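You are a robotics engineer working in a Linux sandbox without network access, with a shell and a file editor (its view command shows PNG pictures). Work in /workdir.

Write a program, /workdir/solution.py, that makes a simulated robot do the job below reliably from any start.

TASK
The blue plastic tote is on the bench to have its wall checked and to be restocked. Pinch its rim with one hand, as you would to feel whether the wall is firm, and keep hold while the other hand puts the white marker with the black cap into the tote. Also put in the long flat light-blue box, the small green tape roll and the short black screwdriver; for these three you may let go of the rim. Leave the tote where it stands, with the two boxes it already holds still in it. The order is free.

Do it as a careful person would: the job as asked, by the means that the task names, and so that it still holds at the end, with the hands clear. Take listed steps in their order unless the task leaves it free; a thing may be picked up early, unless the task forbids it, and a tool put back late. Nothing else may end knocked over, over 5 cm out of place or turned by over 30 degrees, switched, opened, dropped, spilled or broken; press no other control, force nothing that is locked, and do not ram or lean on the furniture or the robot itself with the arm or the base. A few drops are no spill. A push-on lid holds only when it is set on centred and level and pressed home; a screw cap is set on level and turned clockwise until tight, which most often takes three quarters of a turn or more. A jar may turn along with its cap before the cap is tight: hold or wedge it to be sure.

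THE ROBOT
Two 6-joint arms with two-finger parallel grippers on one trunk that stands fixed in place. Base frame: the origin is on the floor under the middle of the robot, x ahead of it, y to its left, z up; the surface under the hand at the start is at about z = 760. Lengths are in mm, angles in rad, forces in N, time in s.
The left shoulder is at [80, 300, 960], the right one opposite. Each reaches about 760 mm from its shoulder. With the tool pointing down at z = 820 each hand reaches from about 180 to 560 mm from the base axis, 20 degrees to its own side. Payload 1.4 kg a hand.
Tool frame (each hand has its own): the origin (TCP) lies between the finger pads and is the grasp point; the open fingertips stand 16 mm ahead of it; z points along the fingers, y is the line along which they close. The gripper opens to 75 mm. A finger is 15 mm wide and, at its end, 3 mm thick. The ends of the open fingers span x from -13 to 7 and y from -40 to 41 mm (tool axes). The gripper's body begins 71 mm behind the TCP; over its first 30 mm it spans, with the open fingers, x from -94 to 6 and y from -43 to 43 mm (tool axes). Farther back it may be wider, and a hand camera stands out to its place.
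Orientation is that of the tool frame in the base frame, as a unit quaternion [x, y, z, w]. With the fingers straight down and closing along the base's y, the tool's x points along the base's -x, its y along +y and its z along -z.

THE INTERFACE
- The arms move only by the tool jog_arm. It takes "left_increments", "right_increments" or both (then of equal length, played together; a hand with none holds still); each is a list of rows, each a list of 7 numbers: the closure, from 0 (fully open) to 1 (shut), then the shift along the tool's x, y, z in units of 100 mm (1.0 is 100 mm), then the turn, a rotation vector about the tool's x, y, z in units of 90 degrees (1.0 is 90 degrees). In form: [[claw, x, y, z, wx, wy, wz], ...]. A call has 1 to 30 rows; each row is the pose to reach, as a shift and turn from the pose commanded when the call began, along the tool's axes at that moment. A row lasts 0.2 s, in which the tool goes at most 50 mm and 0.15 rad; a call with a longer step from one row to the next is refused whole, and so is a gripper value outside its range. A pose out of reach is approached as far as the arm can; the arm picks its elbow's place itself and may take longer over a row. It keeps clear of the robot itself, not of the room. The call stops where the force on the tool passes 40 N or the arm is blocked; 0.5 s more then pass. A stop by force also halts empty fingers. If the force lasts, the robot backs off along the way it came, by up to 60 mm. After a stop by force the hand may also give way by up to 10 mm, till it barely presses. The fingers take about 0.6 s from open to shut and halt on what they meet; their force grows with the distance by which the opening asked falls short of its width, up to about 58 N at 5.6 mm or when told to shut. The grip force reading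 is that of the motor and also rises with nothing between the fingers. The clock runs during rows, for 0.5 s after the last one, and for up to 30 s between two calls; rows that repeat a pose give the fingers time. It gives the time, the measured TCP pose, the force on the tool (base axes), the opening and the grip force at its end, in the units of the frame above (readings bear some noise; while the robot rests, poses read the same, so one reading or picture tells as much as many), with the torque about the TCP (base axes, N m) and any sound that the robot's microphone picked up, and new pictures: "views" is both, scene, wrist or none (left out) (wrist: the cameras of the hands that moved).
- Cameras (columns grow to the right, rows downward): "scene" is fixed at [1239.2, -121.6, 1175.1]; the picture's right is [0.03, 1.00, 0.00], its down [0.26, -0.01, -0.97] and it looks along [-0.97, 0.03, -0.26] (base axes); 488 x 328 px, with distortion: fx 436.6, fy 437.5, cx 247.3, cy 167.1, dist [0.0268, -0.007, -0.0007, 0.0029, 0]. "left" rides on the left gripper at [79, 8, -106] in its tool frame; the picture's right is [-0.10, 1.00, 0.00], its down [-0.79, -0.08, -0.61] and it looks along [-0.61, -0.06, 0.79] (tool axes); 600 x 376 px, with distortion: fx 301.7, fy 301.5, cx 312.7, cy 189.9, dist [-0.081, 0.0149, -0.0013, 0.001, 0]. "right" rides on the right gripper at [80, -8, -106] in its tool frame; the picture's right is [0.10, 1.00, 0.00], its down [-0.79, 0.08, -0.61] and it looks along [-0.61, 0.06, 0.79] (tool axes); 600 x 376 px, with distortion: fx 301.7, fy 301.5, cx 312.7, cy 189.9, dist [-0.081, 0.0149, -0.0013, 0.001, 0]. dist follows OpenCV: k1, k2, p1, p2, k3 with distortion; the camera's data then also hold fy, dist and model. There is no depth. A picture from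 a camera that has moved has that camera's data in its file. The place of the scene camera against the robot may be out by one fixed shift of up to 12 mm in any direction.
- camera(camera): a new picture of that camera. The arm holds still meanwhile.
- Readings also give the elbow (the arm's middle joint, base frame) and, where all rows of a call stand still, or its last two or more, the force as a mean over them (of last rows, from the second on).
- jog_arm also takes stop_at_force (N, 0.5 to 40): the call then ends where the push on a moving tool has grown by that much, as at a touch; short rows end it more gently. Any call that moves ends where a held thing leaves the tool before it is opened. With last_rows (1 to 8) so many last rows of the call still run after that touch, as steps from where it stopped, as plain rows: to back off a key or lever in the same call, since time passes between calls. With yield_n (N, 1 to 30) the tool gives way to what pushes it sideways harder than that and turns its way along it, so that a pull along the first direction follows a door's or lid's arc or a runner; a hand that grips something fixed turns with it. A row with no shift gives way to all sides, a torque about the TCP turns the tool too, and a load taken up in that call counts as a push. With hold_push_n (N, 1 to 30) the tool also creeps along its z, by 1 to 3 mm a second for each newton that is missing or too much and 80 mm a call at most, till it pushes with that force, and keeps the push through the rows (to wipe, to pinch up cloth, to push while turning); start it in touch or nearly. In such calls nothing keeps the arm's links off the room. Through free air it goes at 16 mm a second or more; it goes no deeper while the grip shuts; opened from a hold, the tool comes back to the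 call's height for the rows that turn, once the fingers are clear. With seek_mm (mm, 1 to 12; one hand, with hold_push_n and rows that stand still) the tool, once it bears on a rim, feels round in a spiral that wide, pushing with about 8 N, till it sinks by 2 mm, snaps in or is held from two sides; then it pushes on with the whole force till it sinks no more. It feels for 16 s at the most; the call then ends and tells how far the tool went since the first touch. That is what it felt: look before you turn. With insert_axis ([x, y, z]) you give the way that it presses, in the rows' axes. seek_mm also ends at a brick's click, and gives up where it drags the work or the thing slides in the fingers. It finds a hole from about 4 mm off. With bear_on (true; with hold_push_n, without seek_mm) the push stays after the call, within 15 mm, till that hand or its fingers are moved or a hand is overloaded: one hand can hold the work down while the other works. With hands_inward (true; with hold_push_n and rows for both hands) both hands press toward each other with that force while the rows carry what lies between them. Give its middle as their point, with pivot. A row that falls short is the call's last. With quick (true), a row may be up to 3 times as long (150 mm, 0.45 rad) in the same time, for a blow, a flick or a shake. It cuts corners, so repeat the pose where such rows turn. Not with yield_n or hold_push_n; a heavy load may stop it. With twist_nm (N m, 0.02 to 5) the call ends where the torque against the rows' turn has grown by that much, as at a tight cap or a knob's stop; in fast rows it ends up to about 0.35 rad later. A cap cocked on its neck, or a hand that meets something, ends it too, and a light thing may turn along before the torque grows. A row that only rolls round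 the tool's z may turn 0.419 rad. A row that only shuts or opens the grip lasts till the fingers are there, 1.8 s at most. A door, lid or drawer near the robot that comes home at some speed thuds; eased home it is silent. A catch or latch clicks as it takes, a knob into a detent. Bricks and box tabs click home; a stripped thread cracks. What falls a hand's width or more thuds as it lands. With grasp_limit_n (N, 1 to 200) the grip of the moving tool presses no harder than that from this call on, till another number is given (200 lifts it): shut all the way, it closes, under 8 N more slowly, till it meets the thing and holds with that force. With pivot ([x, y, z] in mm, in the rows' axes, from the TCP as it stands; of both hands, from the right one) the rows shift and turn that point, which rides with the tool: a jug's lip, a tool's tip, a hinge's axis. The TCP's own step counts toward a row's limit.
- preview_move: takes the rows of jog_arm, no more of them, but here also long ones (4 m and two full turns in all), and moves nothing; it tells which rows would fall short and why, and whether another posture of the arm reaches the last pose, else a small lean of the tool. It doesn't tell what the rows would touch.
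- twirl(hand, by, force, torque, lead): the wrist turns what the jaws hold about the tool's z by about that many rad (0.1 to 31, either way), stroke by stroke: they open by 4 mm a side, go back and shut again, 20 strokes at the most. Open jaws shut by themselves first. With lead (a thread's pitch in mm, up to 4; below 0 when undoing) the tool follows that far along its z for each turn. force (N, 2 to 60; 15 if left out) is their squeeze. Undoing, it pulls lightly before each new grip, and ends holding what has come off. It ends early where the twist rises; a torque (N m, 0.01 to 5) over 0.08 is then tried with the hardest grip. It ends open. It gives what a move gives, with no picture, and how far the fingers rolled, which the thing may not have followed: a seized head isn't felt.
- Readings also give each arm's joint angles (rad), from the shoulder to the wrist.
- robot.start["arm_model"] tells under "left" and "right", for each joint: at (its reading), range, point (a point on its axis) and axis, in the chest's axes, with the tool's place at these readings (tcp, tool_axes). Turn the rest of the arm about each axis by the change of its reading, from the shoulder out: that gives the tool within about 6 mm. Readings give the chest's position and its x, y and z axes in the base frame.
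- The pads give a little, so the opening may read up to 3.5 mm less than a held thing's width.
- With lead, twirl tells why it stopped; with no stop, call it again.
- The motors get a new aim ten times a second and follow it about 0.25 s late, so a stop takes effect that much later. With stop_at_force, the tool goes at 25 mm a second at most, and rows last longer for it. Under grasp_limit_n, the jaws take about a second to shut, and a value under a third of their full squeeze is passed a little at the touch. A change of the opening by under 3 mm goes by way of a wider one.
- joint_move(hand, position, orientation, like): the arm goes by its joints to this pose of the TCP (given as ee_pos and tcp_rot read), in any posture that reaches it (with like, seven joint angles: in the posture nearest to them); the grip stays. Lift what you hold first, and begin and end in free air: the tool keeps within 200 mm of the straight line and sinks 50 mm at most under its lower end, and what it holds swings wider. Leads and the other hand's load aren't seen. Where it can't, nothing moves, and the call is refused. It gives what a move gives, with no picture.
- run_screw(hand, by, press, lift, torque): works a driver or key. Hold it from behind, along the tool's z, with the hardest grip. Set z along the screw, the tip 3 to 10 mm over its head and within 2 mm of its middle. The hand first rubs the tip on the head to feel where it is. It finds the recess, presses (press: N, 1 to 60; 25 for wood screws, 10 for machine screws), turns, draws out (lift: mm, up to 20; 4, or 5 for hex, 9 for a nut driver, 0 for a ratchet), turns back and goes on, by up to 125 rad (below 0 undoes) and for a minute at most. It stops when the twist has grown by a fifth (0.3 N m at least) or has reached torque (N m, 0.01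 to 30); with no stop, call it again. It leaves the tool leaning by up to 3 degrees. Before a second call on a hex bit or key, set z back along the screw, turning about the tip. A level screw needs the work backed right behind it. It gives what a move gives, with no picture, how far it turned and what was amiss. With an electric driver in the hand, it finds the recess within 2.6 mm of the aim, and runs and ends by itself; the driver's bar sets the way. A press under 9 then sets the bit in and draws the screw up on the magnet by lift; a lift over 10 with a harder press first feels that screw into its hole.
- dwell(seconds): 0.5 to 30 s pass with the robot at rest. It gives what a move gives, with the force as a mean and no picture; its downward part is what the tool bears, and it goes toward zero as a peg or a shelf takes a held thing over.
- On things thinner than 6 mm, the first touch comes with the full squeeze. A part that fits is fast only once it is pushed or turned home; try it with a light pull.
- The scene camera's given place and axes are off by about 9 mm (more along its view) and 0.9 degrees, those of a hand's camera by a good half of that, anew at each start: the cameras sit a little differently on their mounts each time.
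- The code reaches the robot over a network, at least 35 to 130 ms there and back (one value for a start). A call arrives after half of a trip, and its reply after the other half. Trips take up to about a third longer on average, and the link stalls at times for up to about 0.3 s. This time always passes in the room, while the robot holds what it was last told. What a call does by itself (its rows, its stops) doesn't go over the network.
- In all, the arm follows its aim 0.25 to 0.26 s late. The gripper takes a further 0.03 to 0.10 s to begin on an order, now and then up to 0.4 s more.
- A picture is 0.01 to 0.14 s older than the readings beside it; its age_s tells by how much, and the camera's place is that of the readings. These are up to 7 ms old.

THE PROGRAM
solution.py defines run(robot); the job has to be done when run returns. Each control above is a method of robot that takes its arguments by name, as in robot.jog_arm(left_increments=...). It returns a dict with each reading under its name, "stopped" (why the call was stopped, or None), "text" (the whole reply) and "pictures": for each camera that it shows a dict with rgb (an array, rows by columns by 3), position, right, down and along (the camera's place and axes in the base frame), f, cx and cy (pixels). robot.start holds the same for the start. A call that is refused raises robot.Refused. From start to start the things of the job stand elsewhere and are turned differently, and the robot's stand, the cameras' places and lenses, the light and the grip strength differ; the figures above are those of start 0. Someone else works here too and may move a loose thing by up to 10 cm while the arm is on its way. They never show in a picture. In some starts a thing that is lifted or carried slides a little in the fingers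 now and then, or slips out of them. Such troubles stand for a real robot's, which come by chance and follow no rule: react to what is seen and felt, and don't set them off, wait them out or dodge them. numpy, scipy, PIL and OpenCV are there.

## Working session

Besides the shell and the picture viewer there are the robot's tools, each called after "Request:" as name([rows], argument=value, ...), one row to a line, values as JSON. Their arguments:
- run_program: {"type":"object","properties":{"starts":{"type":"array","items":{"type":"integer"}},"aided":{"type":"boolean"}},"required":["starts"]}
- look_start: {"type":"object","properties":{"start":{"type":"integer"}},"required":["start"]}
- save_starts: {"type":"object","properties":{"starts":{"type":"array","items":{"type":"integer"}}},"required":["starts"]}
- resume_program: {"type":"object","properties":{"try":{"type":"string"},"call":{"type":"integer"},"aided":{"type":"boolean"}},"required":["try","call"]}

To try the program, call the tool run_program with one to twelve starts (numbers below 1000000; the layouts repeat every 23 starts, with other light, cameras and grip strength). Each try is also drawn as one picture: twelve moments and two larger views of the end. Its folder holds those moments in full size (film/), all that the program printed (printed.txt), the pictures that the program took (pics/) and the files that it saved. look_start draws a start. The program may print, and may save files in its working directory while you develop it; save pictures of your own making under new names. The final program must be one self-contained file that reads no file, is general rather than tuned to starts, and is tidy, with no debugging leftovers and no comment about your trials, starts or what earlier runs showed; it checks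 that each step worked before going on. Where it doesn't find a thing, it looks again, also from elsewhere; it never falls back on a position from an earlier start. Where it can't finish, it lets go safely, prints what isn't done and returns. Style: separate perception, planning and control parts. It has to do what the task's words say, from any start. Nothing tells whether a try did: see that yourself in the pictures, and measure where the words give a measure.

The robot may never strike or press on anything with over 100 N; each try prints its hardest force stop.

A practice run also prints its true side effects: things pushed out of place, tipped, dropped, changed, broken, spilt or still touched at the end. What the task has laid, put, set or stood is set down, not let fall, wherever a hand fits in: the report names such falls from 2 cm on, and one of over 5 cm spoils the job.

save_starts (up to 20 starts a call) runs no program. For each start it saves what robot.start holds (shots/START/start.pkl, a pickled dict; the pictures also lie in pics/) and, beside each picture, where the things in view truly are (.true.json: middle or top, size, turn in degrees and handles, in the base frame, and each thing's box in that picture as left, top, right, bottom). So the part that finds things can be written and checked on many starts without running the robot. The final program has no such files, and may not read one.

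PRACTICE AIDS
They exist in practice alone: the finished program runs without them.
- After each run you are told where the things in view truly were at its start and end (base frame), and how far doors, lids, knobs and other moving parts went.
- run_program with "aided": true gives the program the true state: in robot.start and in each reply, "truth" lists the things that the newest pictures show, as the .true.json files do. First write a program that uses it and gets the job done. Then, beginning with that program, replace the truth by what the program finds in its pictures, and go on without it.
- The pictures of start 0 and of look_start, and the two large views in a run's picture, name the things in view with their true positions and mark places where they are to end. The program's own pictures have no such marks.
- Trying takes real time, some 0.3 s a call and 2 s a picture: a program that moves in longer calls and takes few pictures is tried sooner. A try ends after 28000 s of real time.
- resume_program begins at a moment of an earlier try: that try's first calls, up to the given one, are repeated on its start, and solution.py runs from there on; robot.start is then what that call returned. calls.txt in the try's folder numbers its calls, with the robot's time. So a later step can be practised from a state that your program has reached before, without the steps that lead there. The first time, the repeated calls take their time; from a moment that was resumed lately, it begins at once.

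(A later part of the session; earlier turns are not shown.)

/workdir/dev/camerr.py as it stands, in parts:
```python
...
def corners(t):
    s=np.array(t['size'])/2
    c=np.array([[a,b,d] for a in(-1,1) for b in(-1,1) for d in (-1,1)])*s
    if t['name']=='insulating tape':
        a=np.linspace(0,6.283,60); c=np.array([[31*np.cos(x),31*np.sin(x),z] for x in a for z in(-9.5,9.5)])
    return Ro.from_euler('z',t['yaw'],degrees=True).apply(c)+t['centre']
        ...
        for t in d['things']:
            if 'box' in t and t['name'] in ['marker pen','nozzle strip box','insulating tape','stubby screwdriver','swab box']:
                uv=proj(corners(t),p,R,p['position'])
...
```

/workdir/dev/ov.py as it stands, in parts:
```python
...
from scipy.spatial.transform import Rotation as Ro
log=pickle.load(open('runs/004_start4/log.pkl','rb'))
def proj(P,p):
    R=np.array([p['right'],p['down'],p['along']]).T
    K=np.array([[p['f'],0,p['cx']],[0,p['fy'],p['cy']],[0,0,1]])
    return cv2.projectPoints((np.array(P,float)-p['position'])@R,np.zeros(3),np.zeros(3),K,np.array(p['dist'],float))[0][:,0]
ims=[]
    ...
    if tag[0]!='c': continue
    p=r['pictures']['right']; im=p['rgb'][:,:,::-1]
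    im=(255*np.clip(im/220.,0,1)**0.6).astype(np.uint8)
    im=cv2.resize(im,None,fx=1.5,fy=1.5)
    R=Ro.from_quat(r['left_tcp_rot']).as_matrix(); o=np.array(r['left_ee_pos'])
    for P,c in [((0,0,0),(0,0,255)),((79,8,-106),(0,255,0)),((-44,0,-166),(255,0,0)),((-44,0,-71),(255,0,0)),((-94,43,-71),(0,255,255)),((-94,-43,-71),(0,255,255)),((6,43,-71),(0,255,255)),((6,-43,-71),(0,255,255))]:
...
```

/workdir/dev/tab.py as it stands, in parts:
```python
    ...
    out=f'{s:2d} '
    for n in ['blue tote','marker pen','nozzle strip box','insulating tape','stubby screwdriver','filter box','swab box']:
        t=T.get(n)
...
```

View /workdir/dev/z.png

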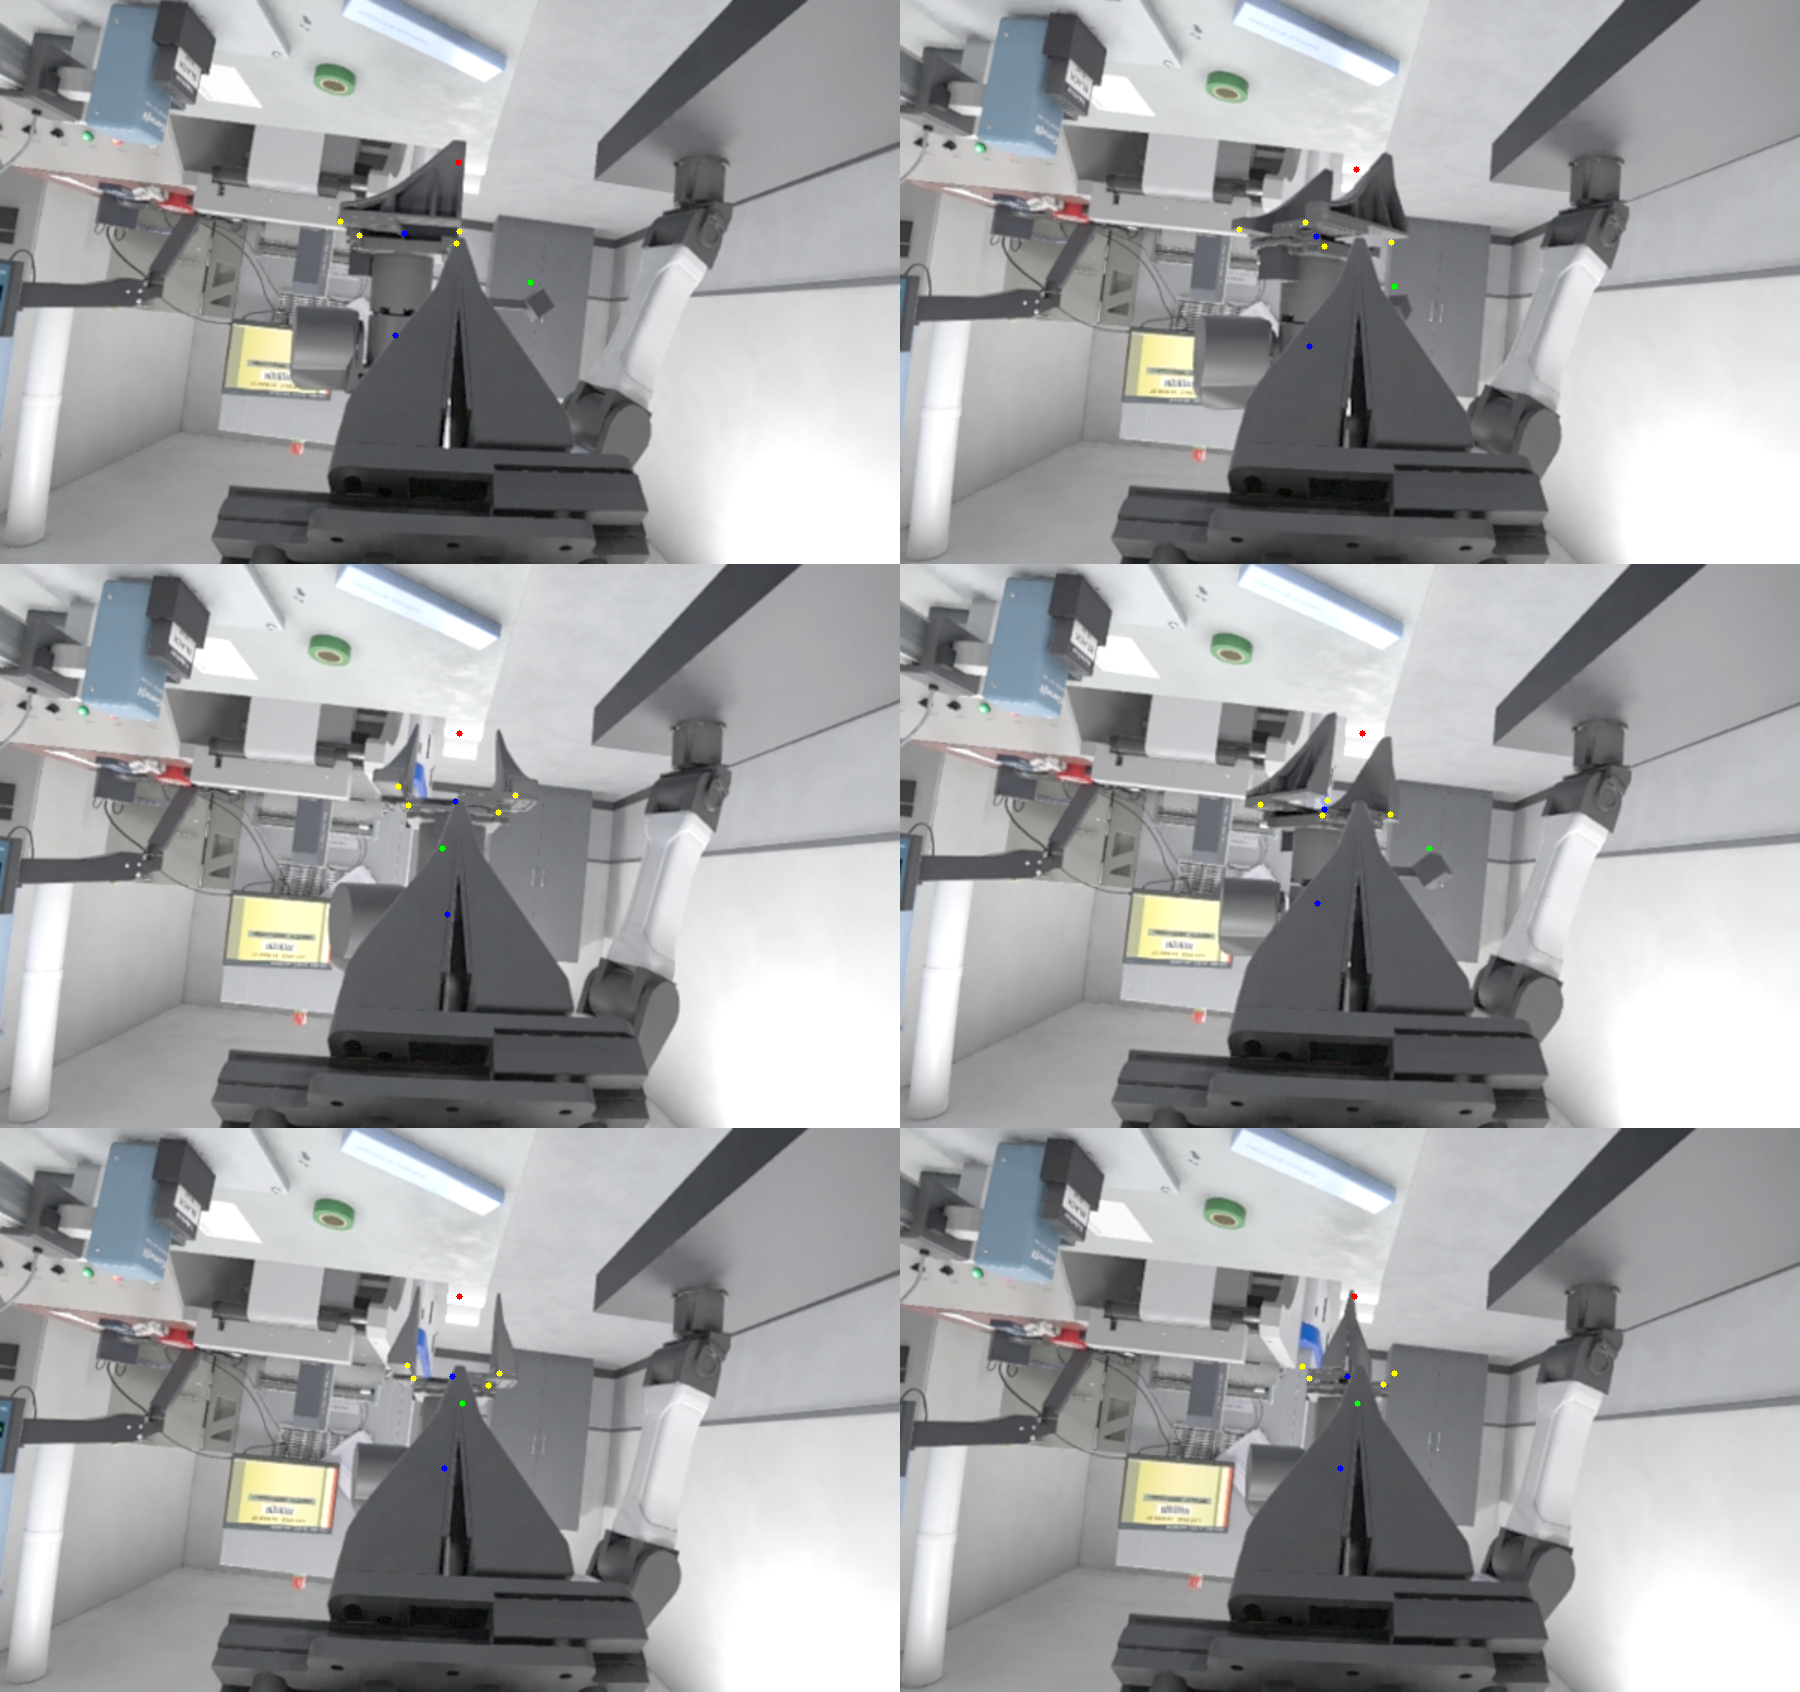

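View /workdir/runs/004_start4/film.png

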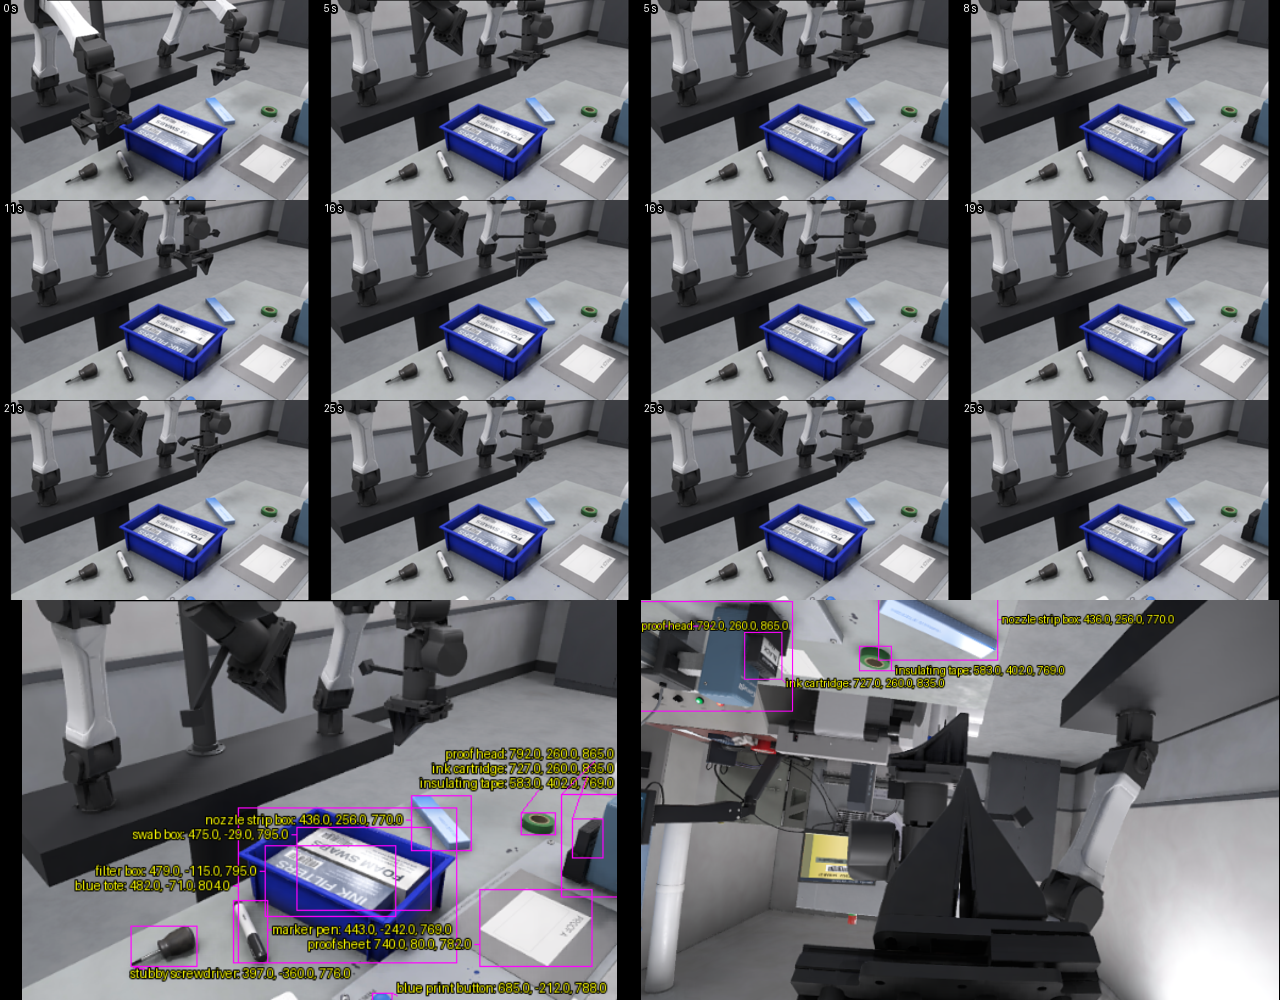

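```bash
cd /workdir; cat > dev/prof.py <<'E'
import pickle,cv2,numpy as np
from scipy.spatial.transform import Rotation as Ro
log=pickle.load(open('runs/004_start4/log.pkl','rb'))
def proj(P,p):
    R=np.array([p['right'],p['down'],p['along']]).T
    K=np.array([[p['f'],0,p['cx']],[0,p['fy'],p['cy']],[0,0,1]])
    return cv2.projectPoints((np.array(P,float)-p['position'])@R,np.zeros(3),np.zeros(3),K,np.array(p['dist'],float))[0][:,0]
L={t:r for t,_,_,r in log}
outs=[]
for tag,plane in [('c0','xz'),('c6','xz0'),('c4','yz'),('c5','yz')]:
    r=L[tag]; p=r['pictures']['right']; im=(255*np.clip(p['rgb'][:,:,::-1]/220.,0,1)**0.6).astype(np.uint8)
    R=Ro.from_quat(r['left_tcp_rot']).as_matrix(); o=np.array(r['left_ee_pos'])
    k=3
    a,b=np.meshgrid(np.arange(-150,110,1/k),np.arange(-220,40,1/k))
    if plane=='xz': P=np.stack([a,0*a-40,b],-1)
    elif plane=='xz0': P=np.stack([a,0*a,b],-1)
    else: P=np.stack([0*a+7,a,b],-1)
    uv=proj(o+P.reshape(-1,3)@R.T,p).reshape(*a.shape,2).astype(np.float32)
    out=cv2.remap(im,uv[...,0],uv[...,1],cv2.INTER_CUBIC)
    for x in range(-140,110,20): cv2.line(out,((x+150)*k,0),((x+150)*k,780),(0,200,200) if x else (0,0,255),1); cv2.putText(out,str(x),((x+150)*k,12),0,0.4,(0,0,255),1)
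    for y in range(-220,40,20): cv2.line(out,(0,(y+220)*k),(780,(y+220)*k),(0,200,200) if y else (0,0,255),1); cv2.putText(out,str(y),(0,(y+220)*k),0,0.4,(0,0,255),1)
    outs.append(out)
cv2.imwrite('dev/z.png',np.vstack([np.hstack(outs[:2]),np.hstack(outs[2:])]))
E
python3 dev/prof.py
```

```text
(no output)
```

View /workdir/dev/z.png

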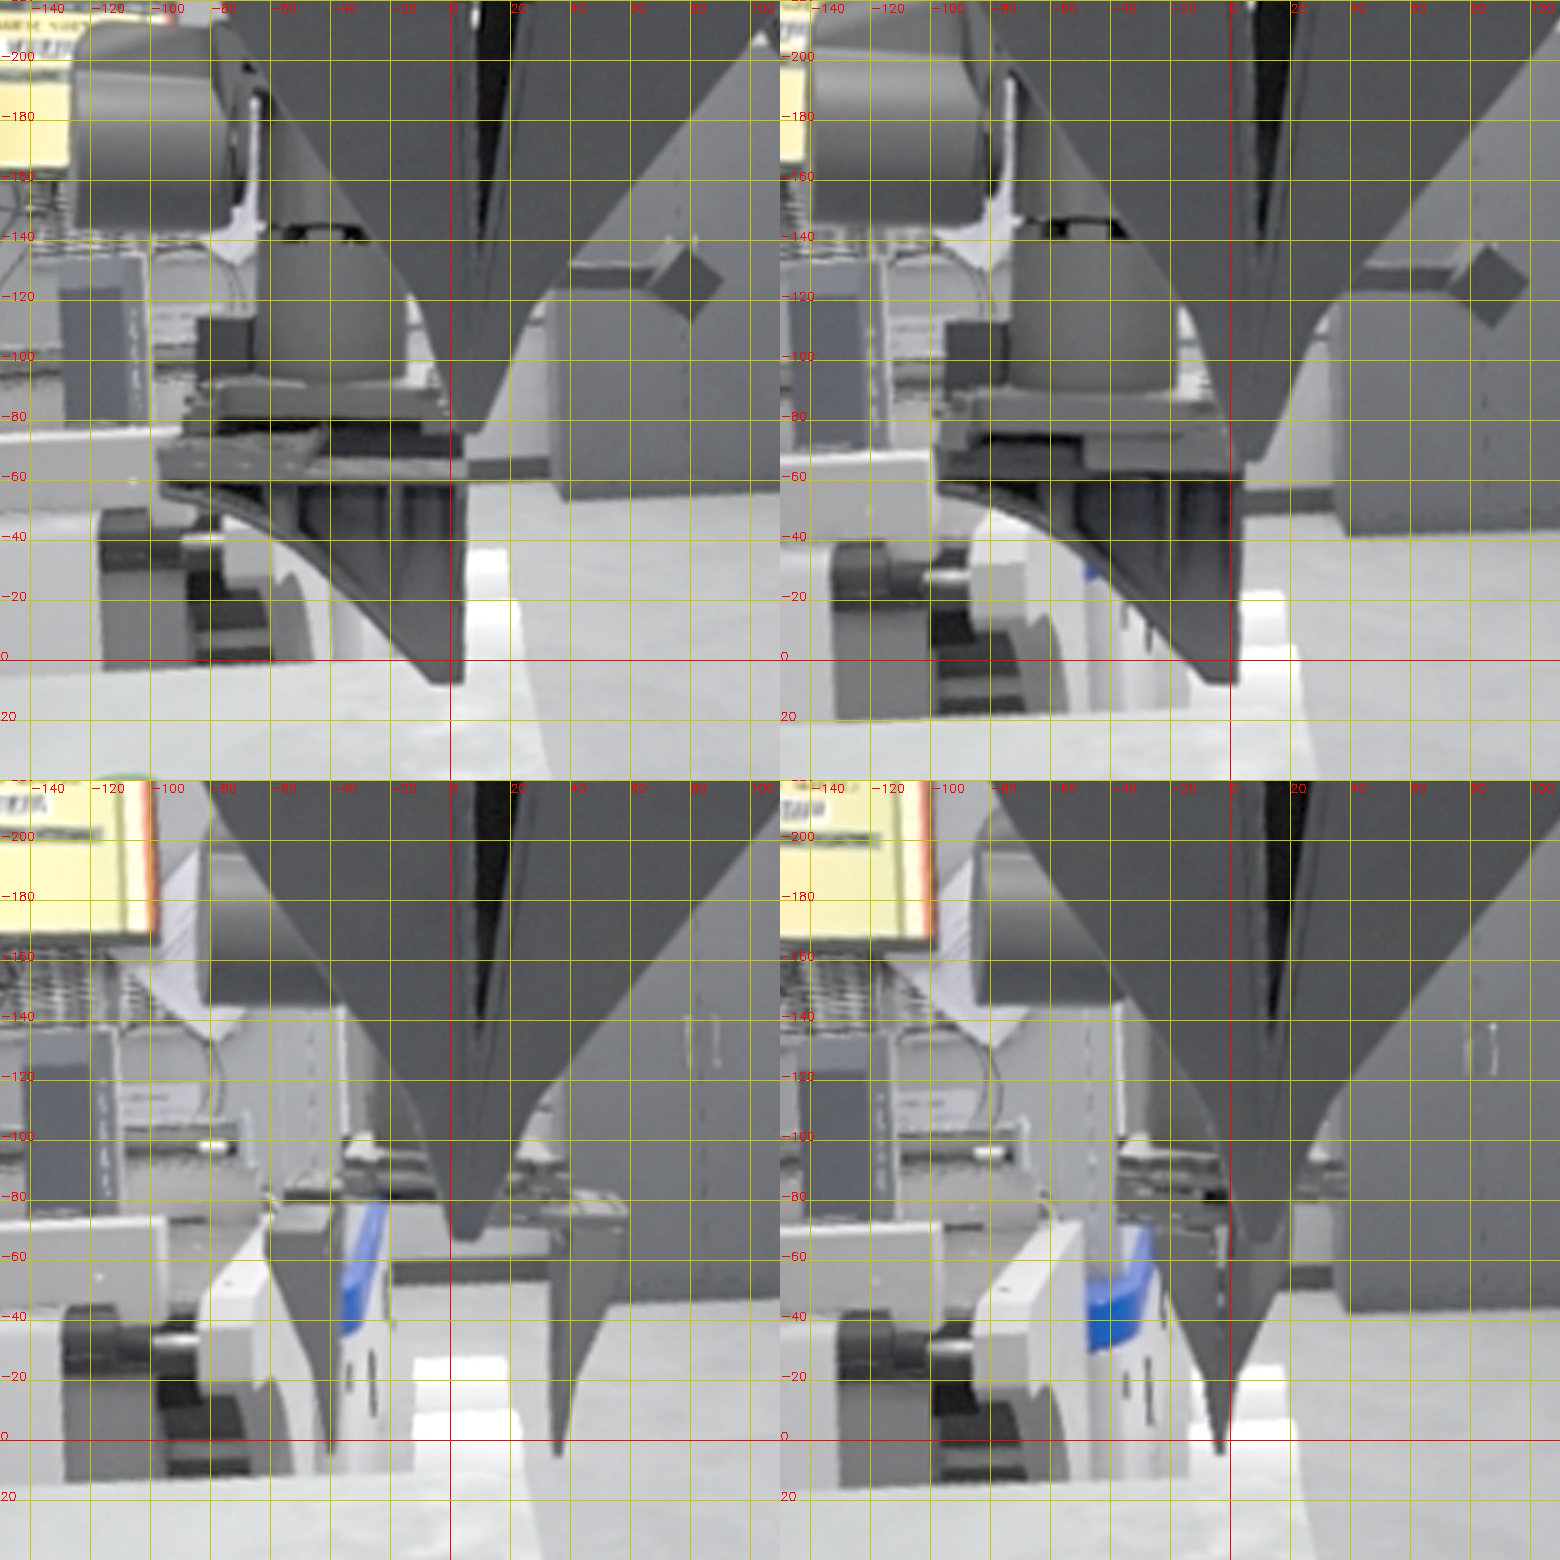

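```bash
cd /workdir; cat > dev/lib0.py <<'E'
import numpy as np, cv2
from scipy.spatial.transform import Rotation
def pose(R=None,p=(0,0,0)):
    T=np.eye(4); T[:3,3]=p
    if R is not None: T[:3,:3]=R
    return T
def rot(v): return Rotation.from_rotvec(v).as_matrix()
def twist(x): return pose(rot(x[3:6]),x[:3])
def inv(T): return pose(T[:3,:3].T,-T[:3,:3].T@T[:3,3])
def apply(T,P): return np.asarray(P,float)@T[:3,:3].T+T[:3,3]
def flat(x,y,yaw,z=760): return pose(rot([0,0,yaw]),[x,y,z])
def cuboid(x,y,z): return np.array([[a,b,c] for a in x for b in y for c in z],float)
def lathe(prof,h,n=24):
    a=np.arange(n)*2*np.pi/n
    return np.array([[x,r*np.cos(t),h+r*np.sin(t)] for x,r in prof for t in a])
def disc(r,zs,n=48):
    a=np.arange(n)*2*np.pi/n
    return np.array([[r*np.cos(t),r*np.sin(t),z] for z in zs for t in a])
def ramp(v,a,b): return np.clip((v-a)/(b-a),0,1)
class View:
    def __init__(s,pic,rgb=None):
        s.pic=pic
        s.T=pose(Rotation.from_matrix(np.array([pic['right'],pic['down'],pic['along']]).T).as_matrix(),pic['position'])
        im=(pic['rgb'] if rgb is None else rgb).astype(np.float32)
        lum=im.mean(2); sat=(im.max(2)-im.min(2))/(im.max(2)+1)
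        m=(sat<0.3)&(lum>np.percentile(lum,55))&(im.max(2)<250)
        s.im=im/np.median(im[m],0)
        s.valid=np.ones(lum.shape,np.uint8)
    def pix(s,Q):
        p=s.pic; z=np.maximum(Q[...,2],1); x=Q[...,0]/z; y=Q[...,1]/z; r=x*x+y*y
        k1,k2,p1,p2,k3=p['dist']; g=1+r*(k1+r*(k2+r*k3))
        return np.stack([p['f']*(x*g+2*p1*x*y+p2*(r+2*x*x))+p['cx'],p['fy']*(y*g+p1*(r+2*y*y)+2*p2*x*y)+p['cy']],-1)
def sample(im,uv,border=cv2.BORDER_REPLICATE):
    uv=np.clip(uv,-1e4,1e4).astype(np.float32)
    return cv2.remap(im,uv[...,0],uv[...,1],cv2.INTER_LINEAR,borderMode=border)
def f_blue(c): return ramp((c[...,2]-np.maximum(c[...,0],c[...,1]))/(c[...,2]+0.05),0.25,0.6)
def f_green(c): return ramp((c[...,1]-np.maximum(c[...,0],c[...,2]))/(c[...,1]+0.05),0.05,0.3)
def f_dark(c): return -2*c.mean(-1)
def f_bright(c): return 2*c.mean(-1)
def f_box(c): return 2*(c[...,2]+np.clip(c[...,2]-c[...,0],0,1))
def f_notblue(c): return -f_blue(c)
def f_notgreen(c): return -f_green(c)
def outline(view,T,P,step=5):
    Q=apply(T,P); q=Q[:,:2]/np.maximum(Q[:,2:],10)
    idx=cv2.convexHull(q.astype(np.float32),returnPoints=False)[:,0]
    A=P[np.r_[idx,idx[0]]]; a=q[np.r_[idx,idx[0]]]
    L=np.r_[0,np.cumsum(np.minimum(np.linalg.norm(np.diff(a,axis=0),axis=1)*view.pic['f'],900))]
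    t=np.arange(step/2,L[-1],step); k=np.searchsorted(L,t)-1
    S=A[k]+(A[k+1]-A[k])*((t-L[k])/(L[k+1]-L[k]))[:,None]
    d=A[k+1]-A[k]; d/=np.linalg.norm(d,axis=1)[:,None]
    uv=view.pix(apply(T,S)); tg=view.pix(apply(T,S+0.1*d))-uv
    n=np.c_[tg[:,1],-tg[:,0]]; n/=np.linalg.norm(n,axis=1)[:,None]+1e-12
    return S,uv,n,q[idx]
def inside(hull,q,margin=0):
    e=np.roll(hull,-1,0)-hull; n=np.c_[e[:,1],-e[:,0]]; n/=np.linalg.norm(n,axis=1)[:,None]+1e-12
    return ((q@n.T-(hull*n).sum(1))<margin).all(1)
def edges(view,uv,n,feat,reach):
    s=np.arange(-reach-3,reach+3.01,0.5)
    pts=uv[:,None]+n[:,None]*s[None,:,None]; t=np.c_[-n[:,1],n[:,0]][:,None]
    c=(sample(view.im,pts)+sample(view.im,pts+t)+sample(view.im,pts-t))/3
    ok=sample(view.valid,pts,cv2.BORDER_CONSTANT)>0
    g=np.linalg.norm(c[:,8:-4]-c[:,4:-8],axis=-1); f=feat(c)
    gate=np.clip(f[:,:-12]-f[:,12:],0,1)*(ok[:,:-12]&ok[:,12:])
    s=s[6:-6]
    peak=np.zeros_like(g,bool); peak[:,1:-1]=(g[:,1:-1]>=g[:,2:])&(g[:,1:-1]>g[:,:-2])
    sc=np.sqrt(g)*gate*peak*np.exp(-0.5*(s/reach)**2)
    k=np.clip(sc.argmax(1),1,len(s)-2); i=np.arange(len(k))
    a,b,c=g[i,k-1],g[i,k],g[i,k+1]
    off=s[k]+0.5*np.clip(0.5*(a-c)/np.minimum(a-2*b+c,-1e-6),-1,1)
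    return off,ramp(sc[i,k],0.03,0.25),ok[:,len(ok[0])//2]
def measure(view,T,parts,reach):
    outs=[outline(view,T,P) for P,_,_ in parts]
    res=[]
    for i,((P,feat,hide),(S,uv,n,_)) in enumerate(zip(parts,outs)):
        Q=apply(T,S); q=Q[:,:2]/np.maximum(Q[:,2:],10); keep=Q[:,2]>20
        for j in hide:
            if callable(j): keep&=j(S,inv(T)[:3,3])
            else: keep&=~inside(outs[j][3],q,1.5/view.pic['f'])
        if not keep.any(): continue
        off,w,ok=edges(view,uv[keep],n[keep],feat,reach)
        res.append((S[keep][ok],(uv[keep]+n[keep]*off[:,None])[ok],n[keep][ok],w[ok]))
    return [np.concatenate(a) for a in zip(*res)]
def tote_rim_only(S,eye): return (S[:,2]>80)|(S[:,2]<0.5)
def box_seen(S,eye):
    X=S+(eye-S)*((88-S[:,2:])/(eye[2]-S[:,2:]))
    return (np.abs(X[:,0])<88)&(np.abs(X[:,1])<126)&(np.abs(S[:,0])>8)
MODELS={
 'blue tote':[(cuboid([-104,104],[-142,142],[84,88]),f_blue,[1]),(cuboid([-95,95],[-133,133],[0,84]),f_blue,[0,lambda S,e:S[:,2]<-1]),
    (cuboid([4,82],[-110,110],[66]),f_notblue,[box_seen]),(cuboid([-82,-4],[-95,115],[66]),f_notblue,[box_seen])],
 'nozzle strip box':[(cuboid([-102.5,102.5],[-23,23],[20]),f_box,[]),(cuboid([-102.5,102.5],[-23,23],[0,20]),f_box,[0])],
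 'insulating tape':[(disc(31,[0,19]),f_green,[]),(disc(19,[19]),f_notgreen,[])],
 'marker pen':[(lathe([(25,9),(67.5,8.5)],9),f_dark,[]),(lathe([(-67.5,8),(-59,8)],9),f_dark,[2]),(lathe([(-59,8.5),(25,8.5)],9),f_bright,[0,1])],
 'stubby screwdriver':[(lathe([(-47.5,11),(-43,16),(-35,17),(-12,16.5),(-5,12),(4,12)],16.5),f_dark,[1]),(lathe([(4,3),(47.5,3)],16.5),f_dark,[0])],
}
def grip_mask(view,Tcam_tool,gap,grow=6):
    g=gap/2; m=np.zeros_like(view.valid)
    for sg in(-1,1):
        for P in [[(7,g,16),(7,g+2.5,16),(-4,g,16),(-4,g+2.5,16),(7,g+7.5,-10),(7,g,-10),(-32,g,-10),(-32,g+7.5,-10)],
                  [(7,g+7.5,-10),(7,g,-10),(-32,g,-10),(7,g+25,-49),(7,g+25,-66),(7,g,-66),(-94,g,-49),(-94,g,-66),(-94,g+25,-66)],
                  cuboid([-94,7],[-1,max(g+25,50)],[-57,-82])]:
            S,uv,_,_=outline(view,Tcam_tool,np.array(P,float)*[1,sg,1])
            cv2.fillPoly(m,[np.clip(uv,-2000,2000).astype(np.int32)],1)
    return cv2.dilate(m,np.ones((2*grow+1,)*2,np.uint8))
def fit(view,items,x0,sig,reaches=(20,12,8,5,3,3)):
    """items: list of (parts, fn x->T cam<-obj)"""
    x=np.array(x0,float); sig=np.array(sig,float)
    for reach in reaches:
        M=[measure(view,fn(x),parts,reach) for parts,fn in items]
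        def res(x): return np.concatenate([((view.pix(apply(fn(x),S))-uv)*n).sum(1) for (S,uv,n,w),(_,fn) in zip(M,items)])
        w0=np.concatenate([m[3] for m in M])
        for sc in (reach/2,reach/3,reach/4):
            r=res(x); J=np.array([(res(x+np.eye(len(x))[i]*sig[i]*1e-3)-r)*1e3 for i in range(len(x))]).T
            w=w0/(1+(r/max(sc,0.7))**2)**2/4
            H=J.T@(J*w[:,None])+np.eye(len(x))
            x=x-sig*np.linalg.solve(H,J.T@(w*r)+(x-x0)/sig)
    r=res(x)
    return x,np.linalg.inv(H)*np.outer(sig,sig),((np.abs(r)<1.5)*(w0>0.2)).mean(),M
def draw(view,items,x,M,k=2):
    im=cv2.resize((np.clip(view.im[:,:,::-1]/1.4,0,1)**0.8*255).astype(np.uint8),None,fx=k,fy=k,interpolation=cv2.INTER_CUBIC)
    for (parts,fn),(S,uv,n,w) in zip(items,M):
        for a,b,ww in zip(view.pix(apply(fn(x),S)),uv,w):
            cv2.circle(im,tuple(np.round((a+0.5)*k-0.5).astype(int).tolist()),1,(0,0,255),-1)
            if ww>0.2: cv2.circle(im,tuple(np.round((b+0.5)*k-0.5).astype(int).tolist()),1,(0,255,0),1)
    return im
E
cat > dev/cal1.py <<'E'
import sys,pickle; sys.path.insert(0,'dev')
from lib0 import *
np.set_printoptions(suppress=True,precision=1,linewidth=200)
log=pickle.load(open(sys.argv[1],'rb'))
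truth={t['name']:t for t in log[0][3]['truth']}
ims=[];out=[]
for h in ['left','right']:
  x0=np.zeros(6)
  for i,(tag,tg,cl,r) in enumerate(log):
    if h not in r.get('pictures',{}): continue
    v=View(r['pictures'][h]); Tt=pose(Rotation.from_quat(r[h+'_tcp_rot']).as_matrix(),r[h+'_ee_pos'])
    C=inv(Tt)@v.T
    v.valid=1-grip_mask(v,inv(C),r[h+'_finger_gap'],14)
    items=[]
    for n,parts in MODELS.items():
        t=truth[n]; To=flat(*t['centre'][:2],np.radians(t['yaw']))
        items.append((parts,lambda x,To=To: inv(Tt@twist(x)@C)@To))
    x,cov,q,M=fit(v,items,np.zeros(6),[10,10,10,.06,.06,.06],(25,20,12,8,5,3,3))
    print(h,i,tag,x[:3],np.degrees(x[3:]),'sd',np.sqrt(np.diag(cov))*[1,1,1,57,57,57],round(q,2),np.round(r[h+'_joint angles'],2))
    out.append((h,r[h+'_joint angles'],Tt,x,cov,q))
    if i in (2,18,24): ims.append(draw(v,items,x,M,1.5))
pickle.dump(out,open('dev/cal1.pkl','wb'))
cv2.imwrite('dev/z.png',np.hstack([np.vstack(ims[:3]),np.vstack(ims[3:])]))
E
python3 dev/cal1.py runs/003_start0/log.pkl
```

```text
left 0 start [-2.6  3.5 -4.2] [ 0.4 -1.9  1. ] sd [1.8 1.1 1.5 0.4 0.8 0.2] 0.67 [-0.   0.5  0.   1.6  1.1  1.6 -0. ]
left 2 c0 [-0.3  0.1 -7.1] [ 0.3 -2.5  0.9] sd [2.8 1.5 3.3 0.3 0.7 0.2] 0.95 [0.2 0.  0.  1.7 1.2 1.6 0.2]
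left 4 c1 [-1.3  1.2 -7.3] [-0.8 -2.1  1.1] sd [1.9 1.7 2.7 0.3 0.5 0.2] 0.85 [ 0.2  0.   0.   1.7  1.2  1.5 -0.3]
left 6 c2 [ 3.1  0.  -5.6] [ 1.5 -2.7  0.8] sd [3.7 2.3 4.  0.6 0.9 0.2] 0.93 [0.1 0.  0.  1.7 1.3 1.7 0.7]
left 8 c3 [ -2.9  -3.5 -12. ] [-1.3 -1.7  1.1] sd [1.9 3.1 2.7 0.5 0.3 0.2] 0.78 [ 0.3  0.2  0.   1.3  1.3  1.5 -0.2]
left 10 c4 [ -5.   -3.9 -11. ] [-1.4 -0.9  0.7] sd [1.7 2.3 2.5 0.4 0.6 0.2] 0.84 [ 0.4  0.7  0.   0.9  1.5  1.6 -0.4]
left 12 c5 [ -7.   -0.7 -11. ] [-1.7  0.3  0.6] sd [5.5 5.4 5.6 1.6 1.5 0.3] 0.79 [ 0.5  0.6  0.   1.1  1.5  1.6 -1.1]
left 14 c6 [ -8.4  -1.1 -11.1] [-1.9  0.7  1.4] sd [1.9 2.6 3.2 0.5 0.5 0.3] 0.7 [ 0.3  0.4  0.   1.3  1.4  1.3 -1.3]
left 16 c7 [-1.2 -4.7 -9.4] [-0.9 -2.   1.2] sd [1.2 1.8 1.8 0.3 0.4 0.2] 0.78 [ 0.3  0.7  0.   0.9  1.5  1.6 -0.1]
left 18 c8 [ 5.7 -0.9 -3.8] [ 1.  -3.7  1. ] sd [2.7 2.1 1.4 0.5 0.8 0.2] 0.71 [0.2 0.7 0.  1.  1.5 1.6 0.7]Traceback (most recent call last):
  File "/workdir/dev/cal1.py", line 18, in <module>
    x,cov,q,M=fit(v,items,np.zeros(6),[10,10,10,.06,.06,.06],(25,20,12,8,5,3,3))
              ~~~^^^^^^^^^^^^^^^^^^^^^^^^^^^^^^^^^^^^^^^^^^^^^^^^^^^^^^^^^^^^^^^
  File "/workdir/dev/lib0.py", line 110, in fit
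    w0=np.concatenate([m[3] for m in M])
                       ~^^^
IndexError: list index out of range
```

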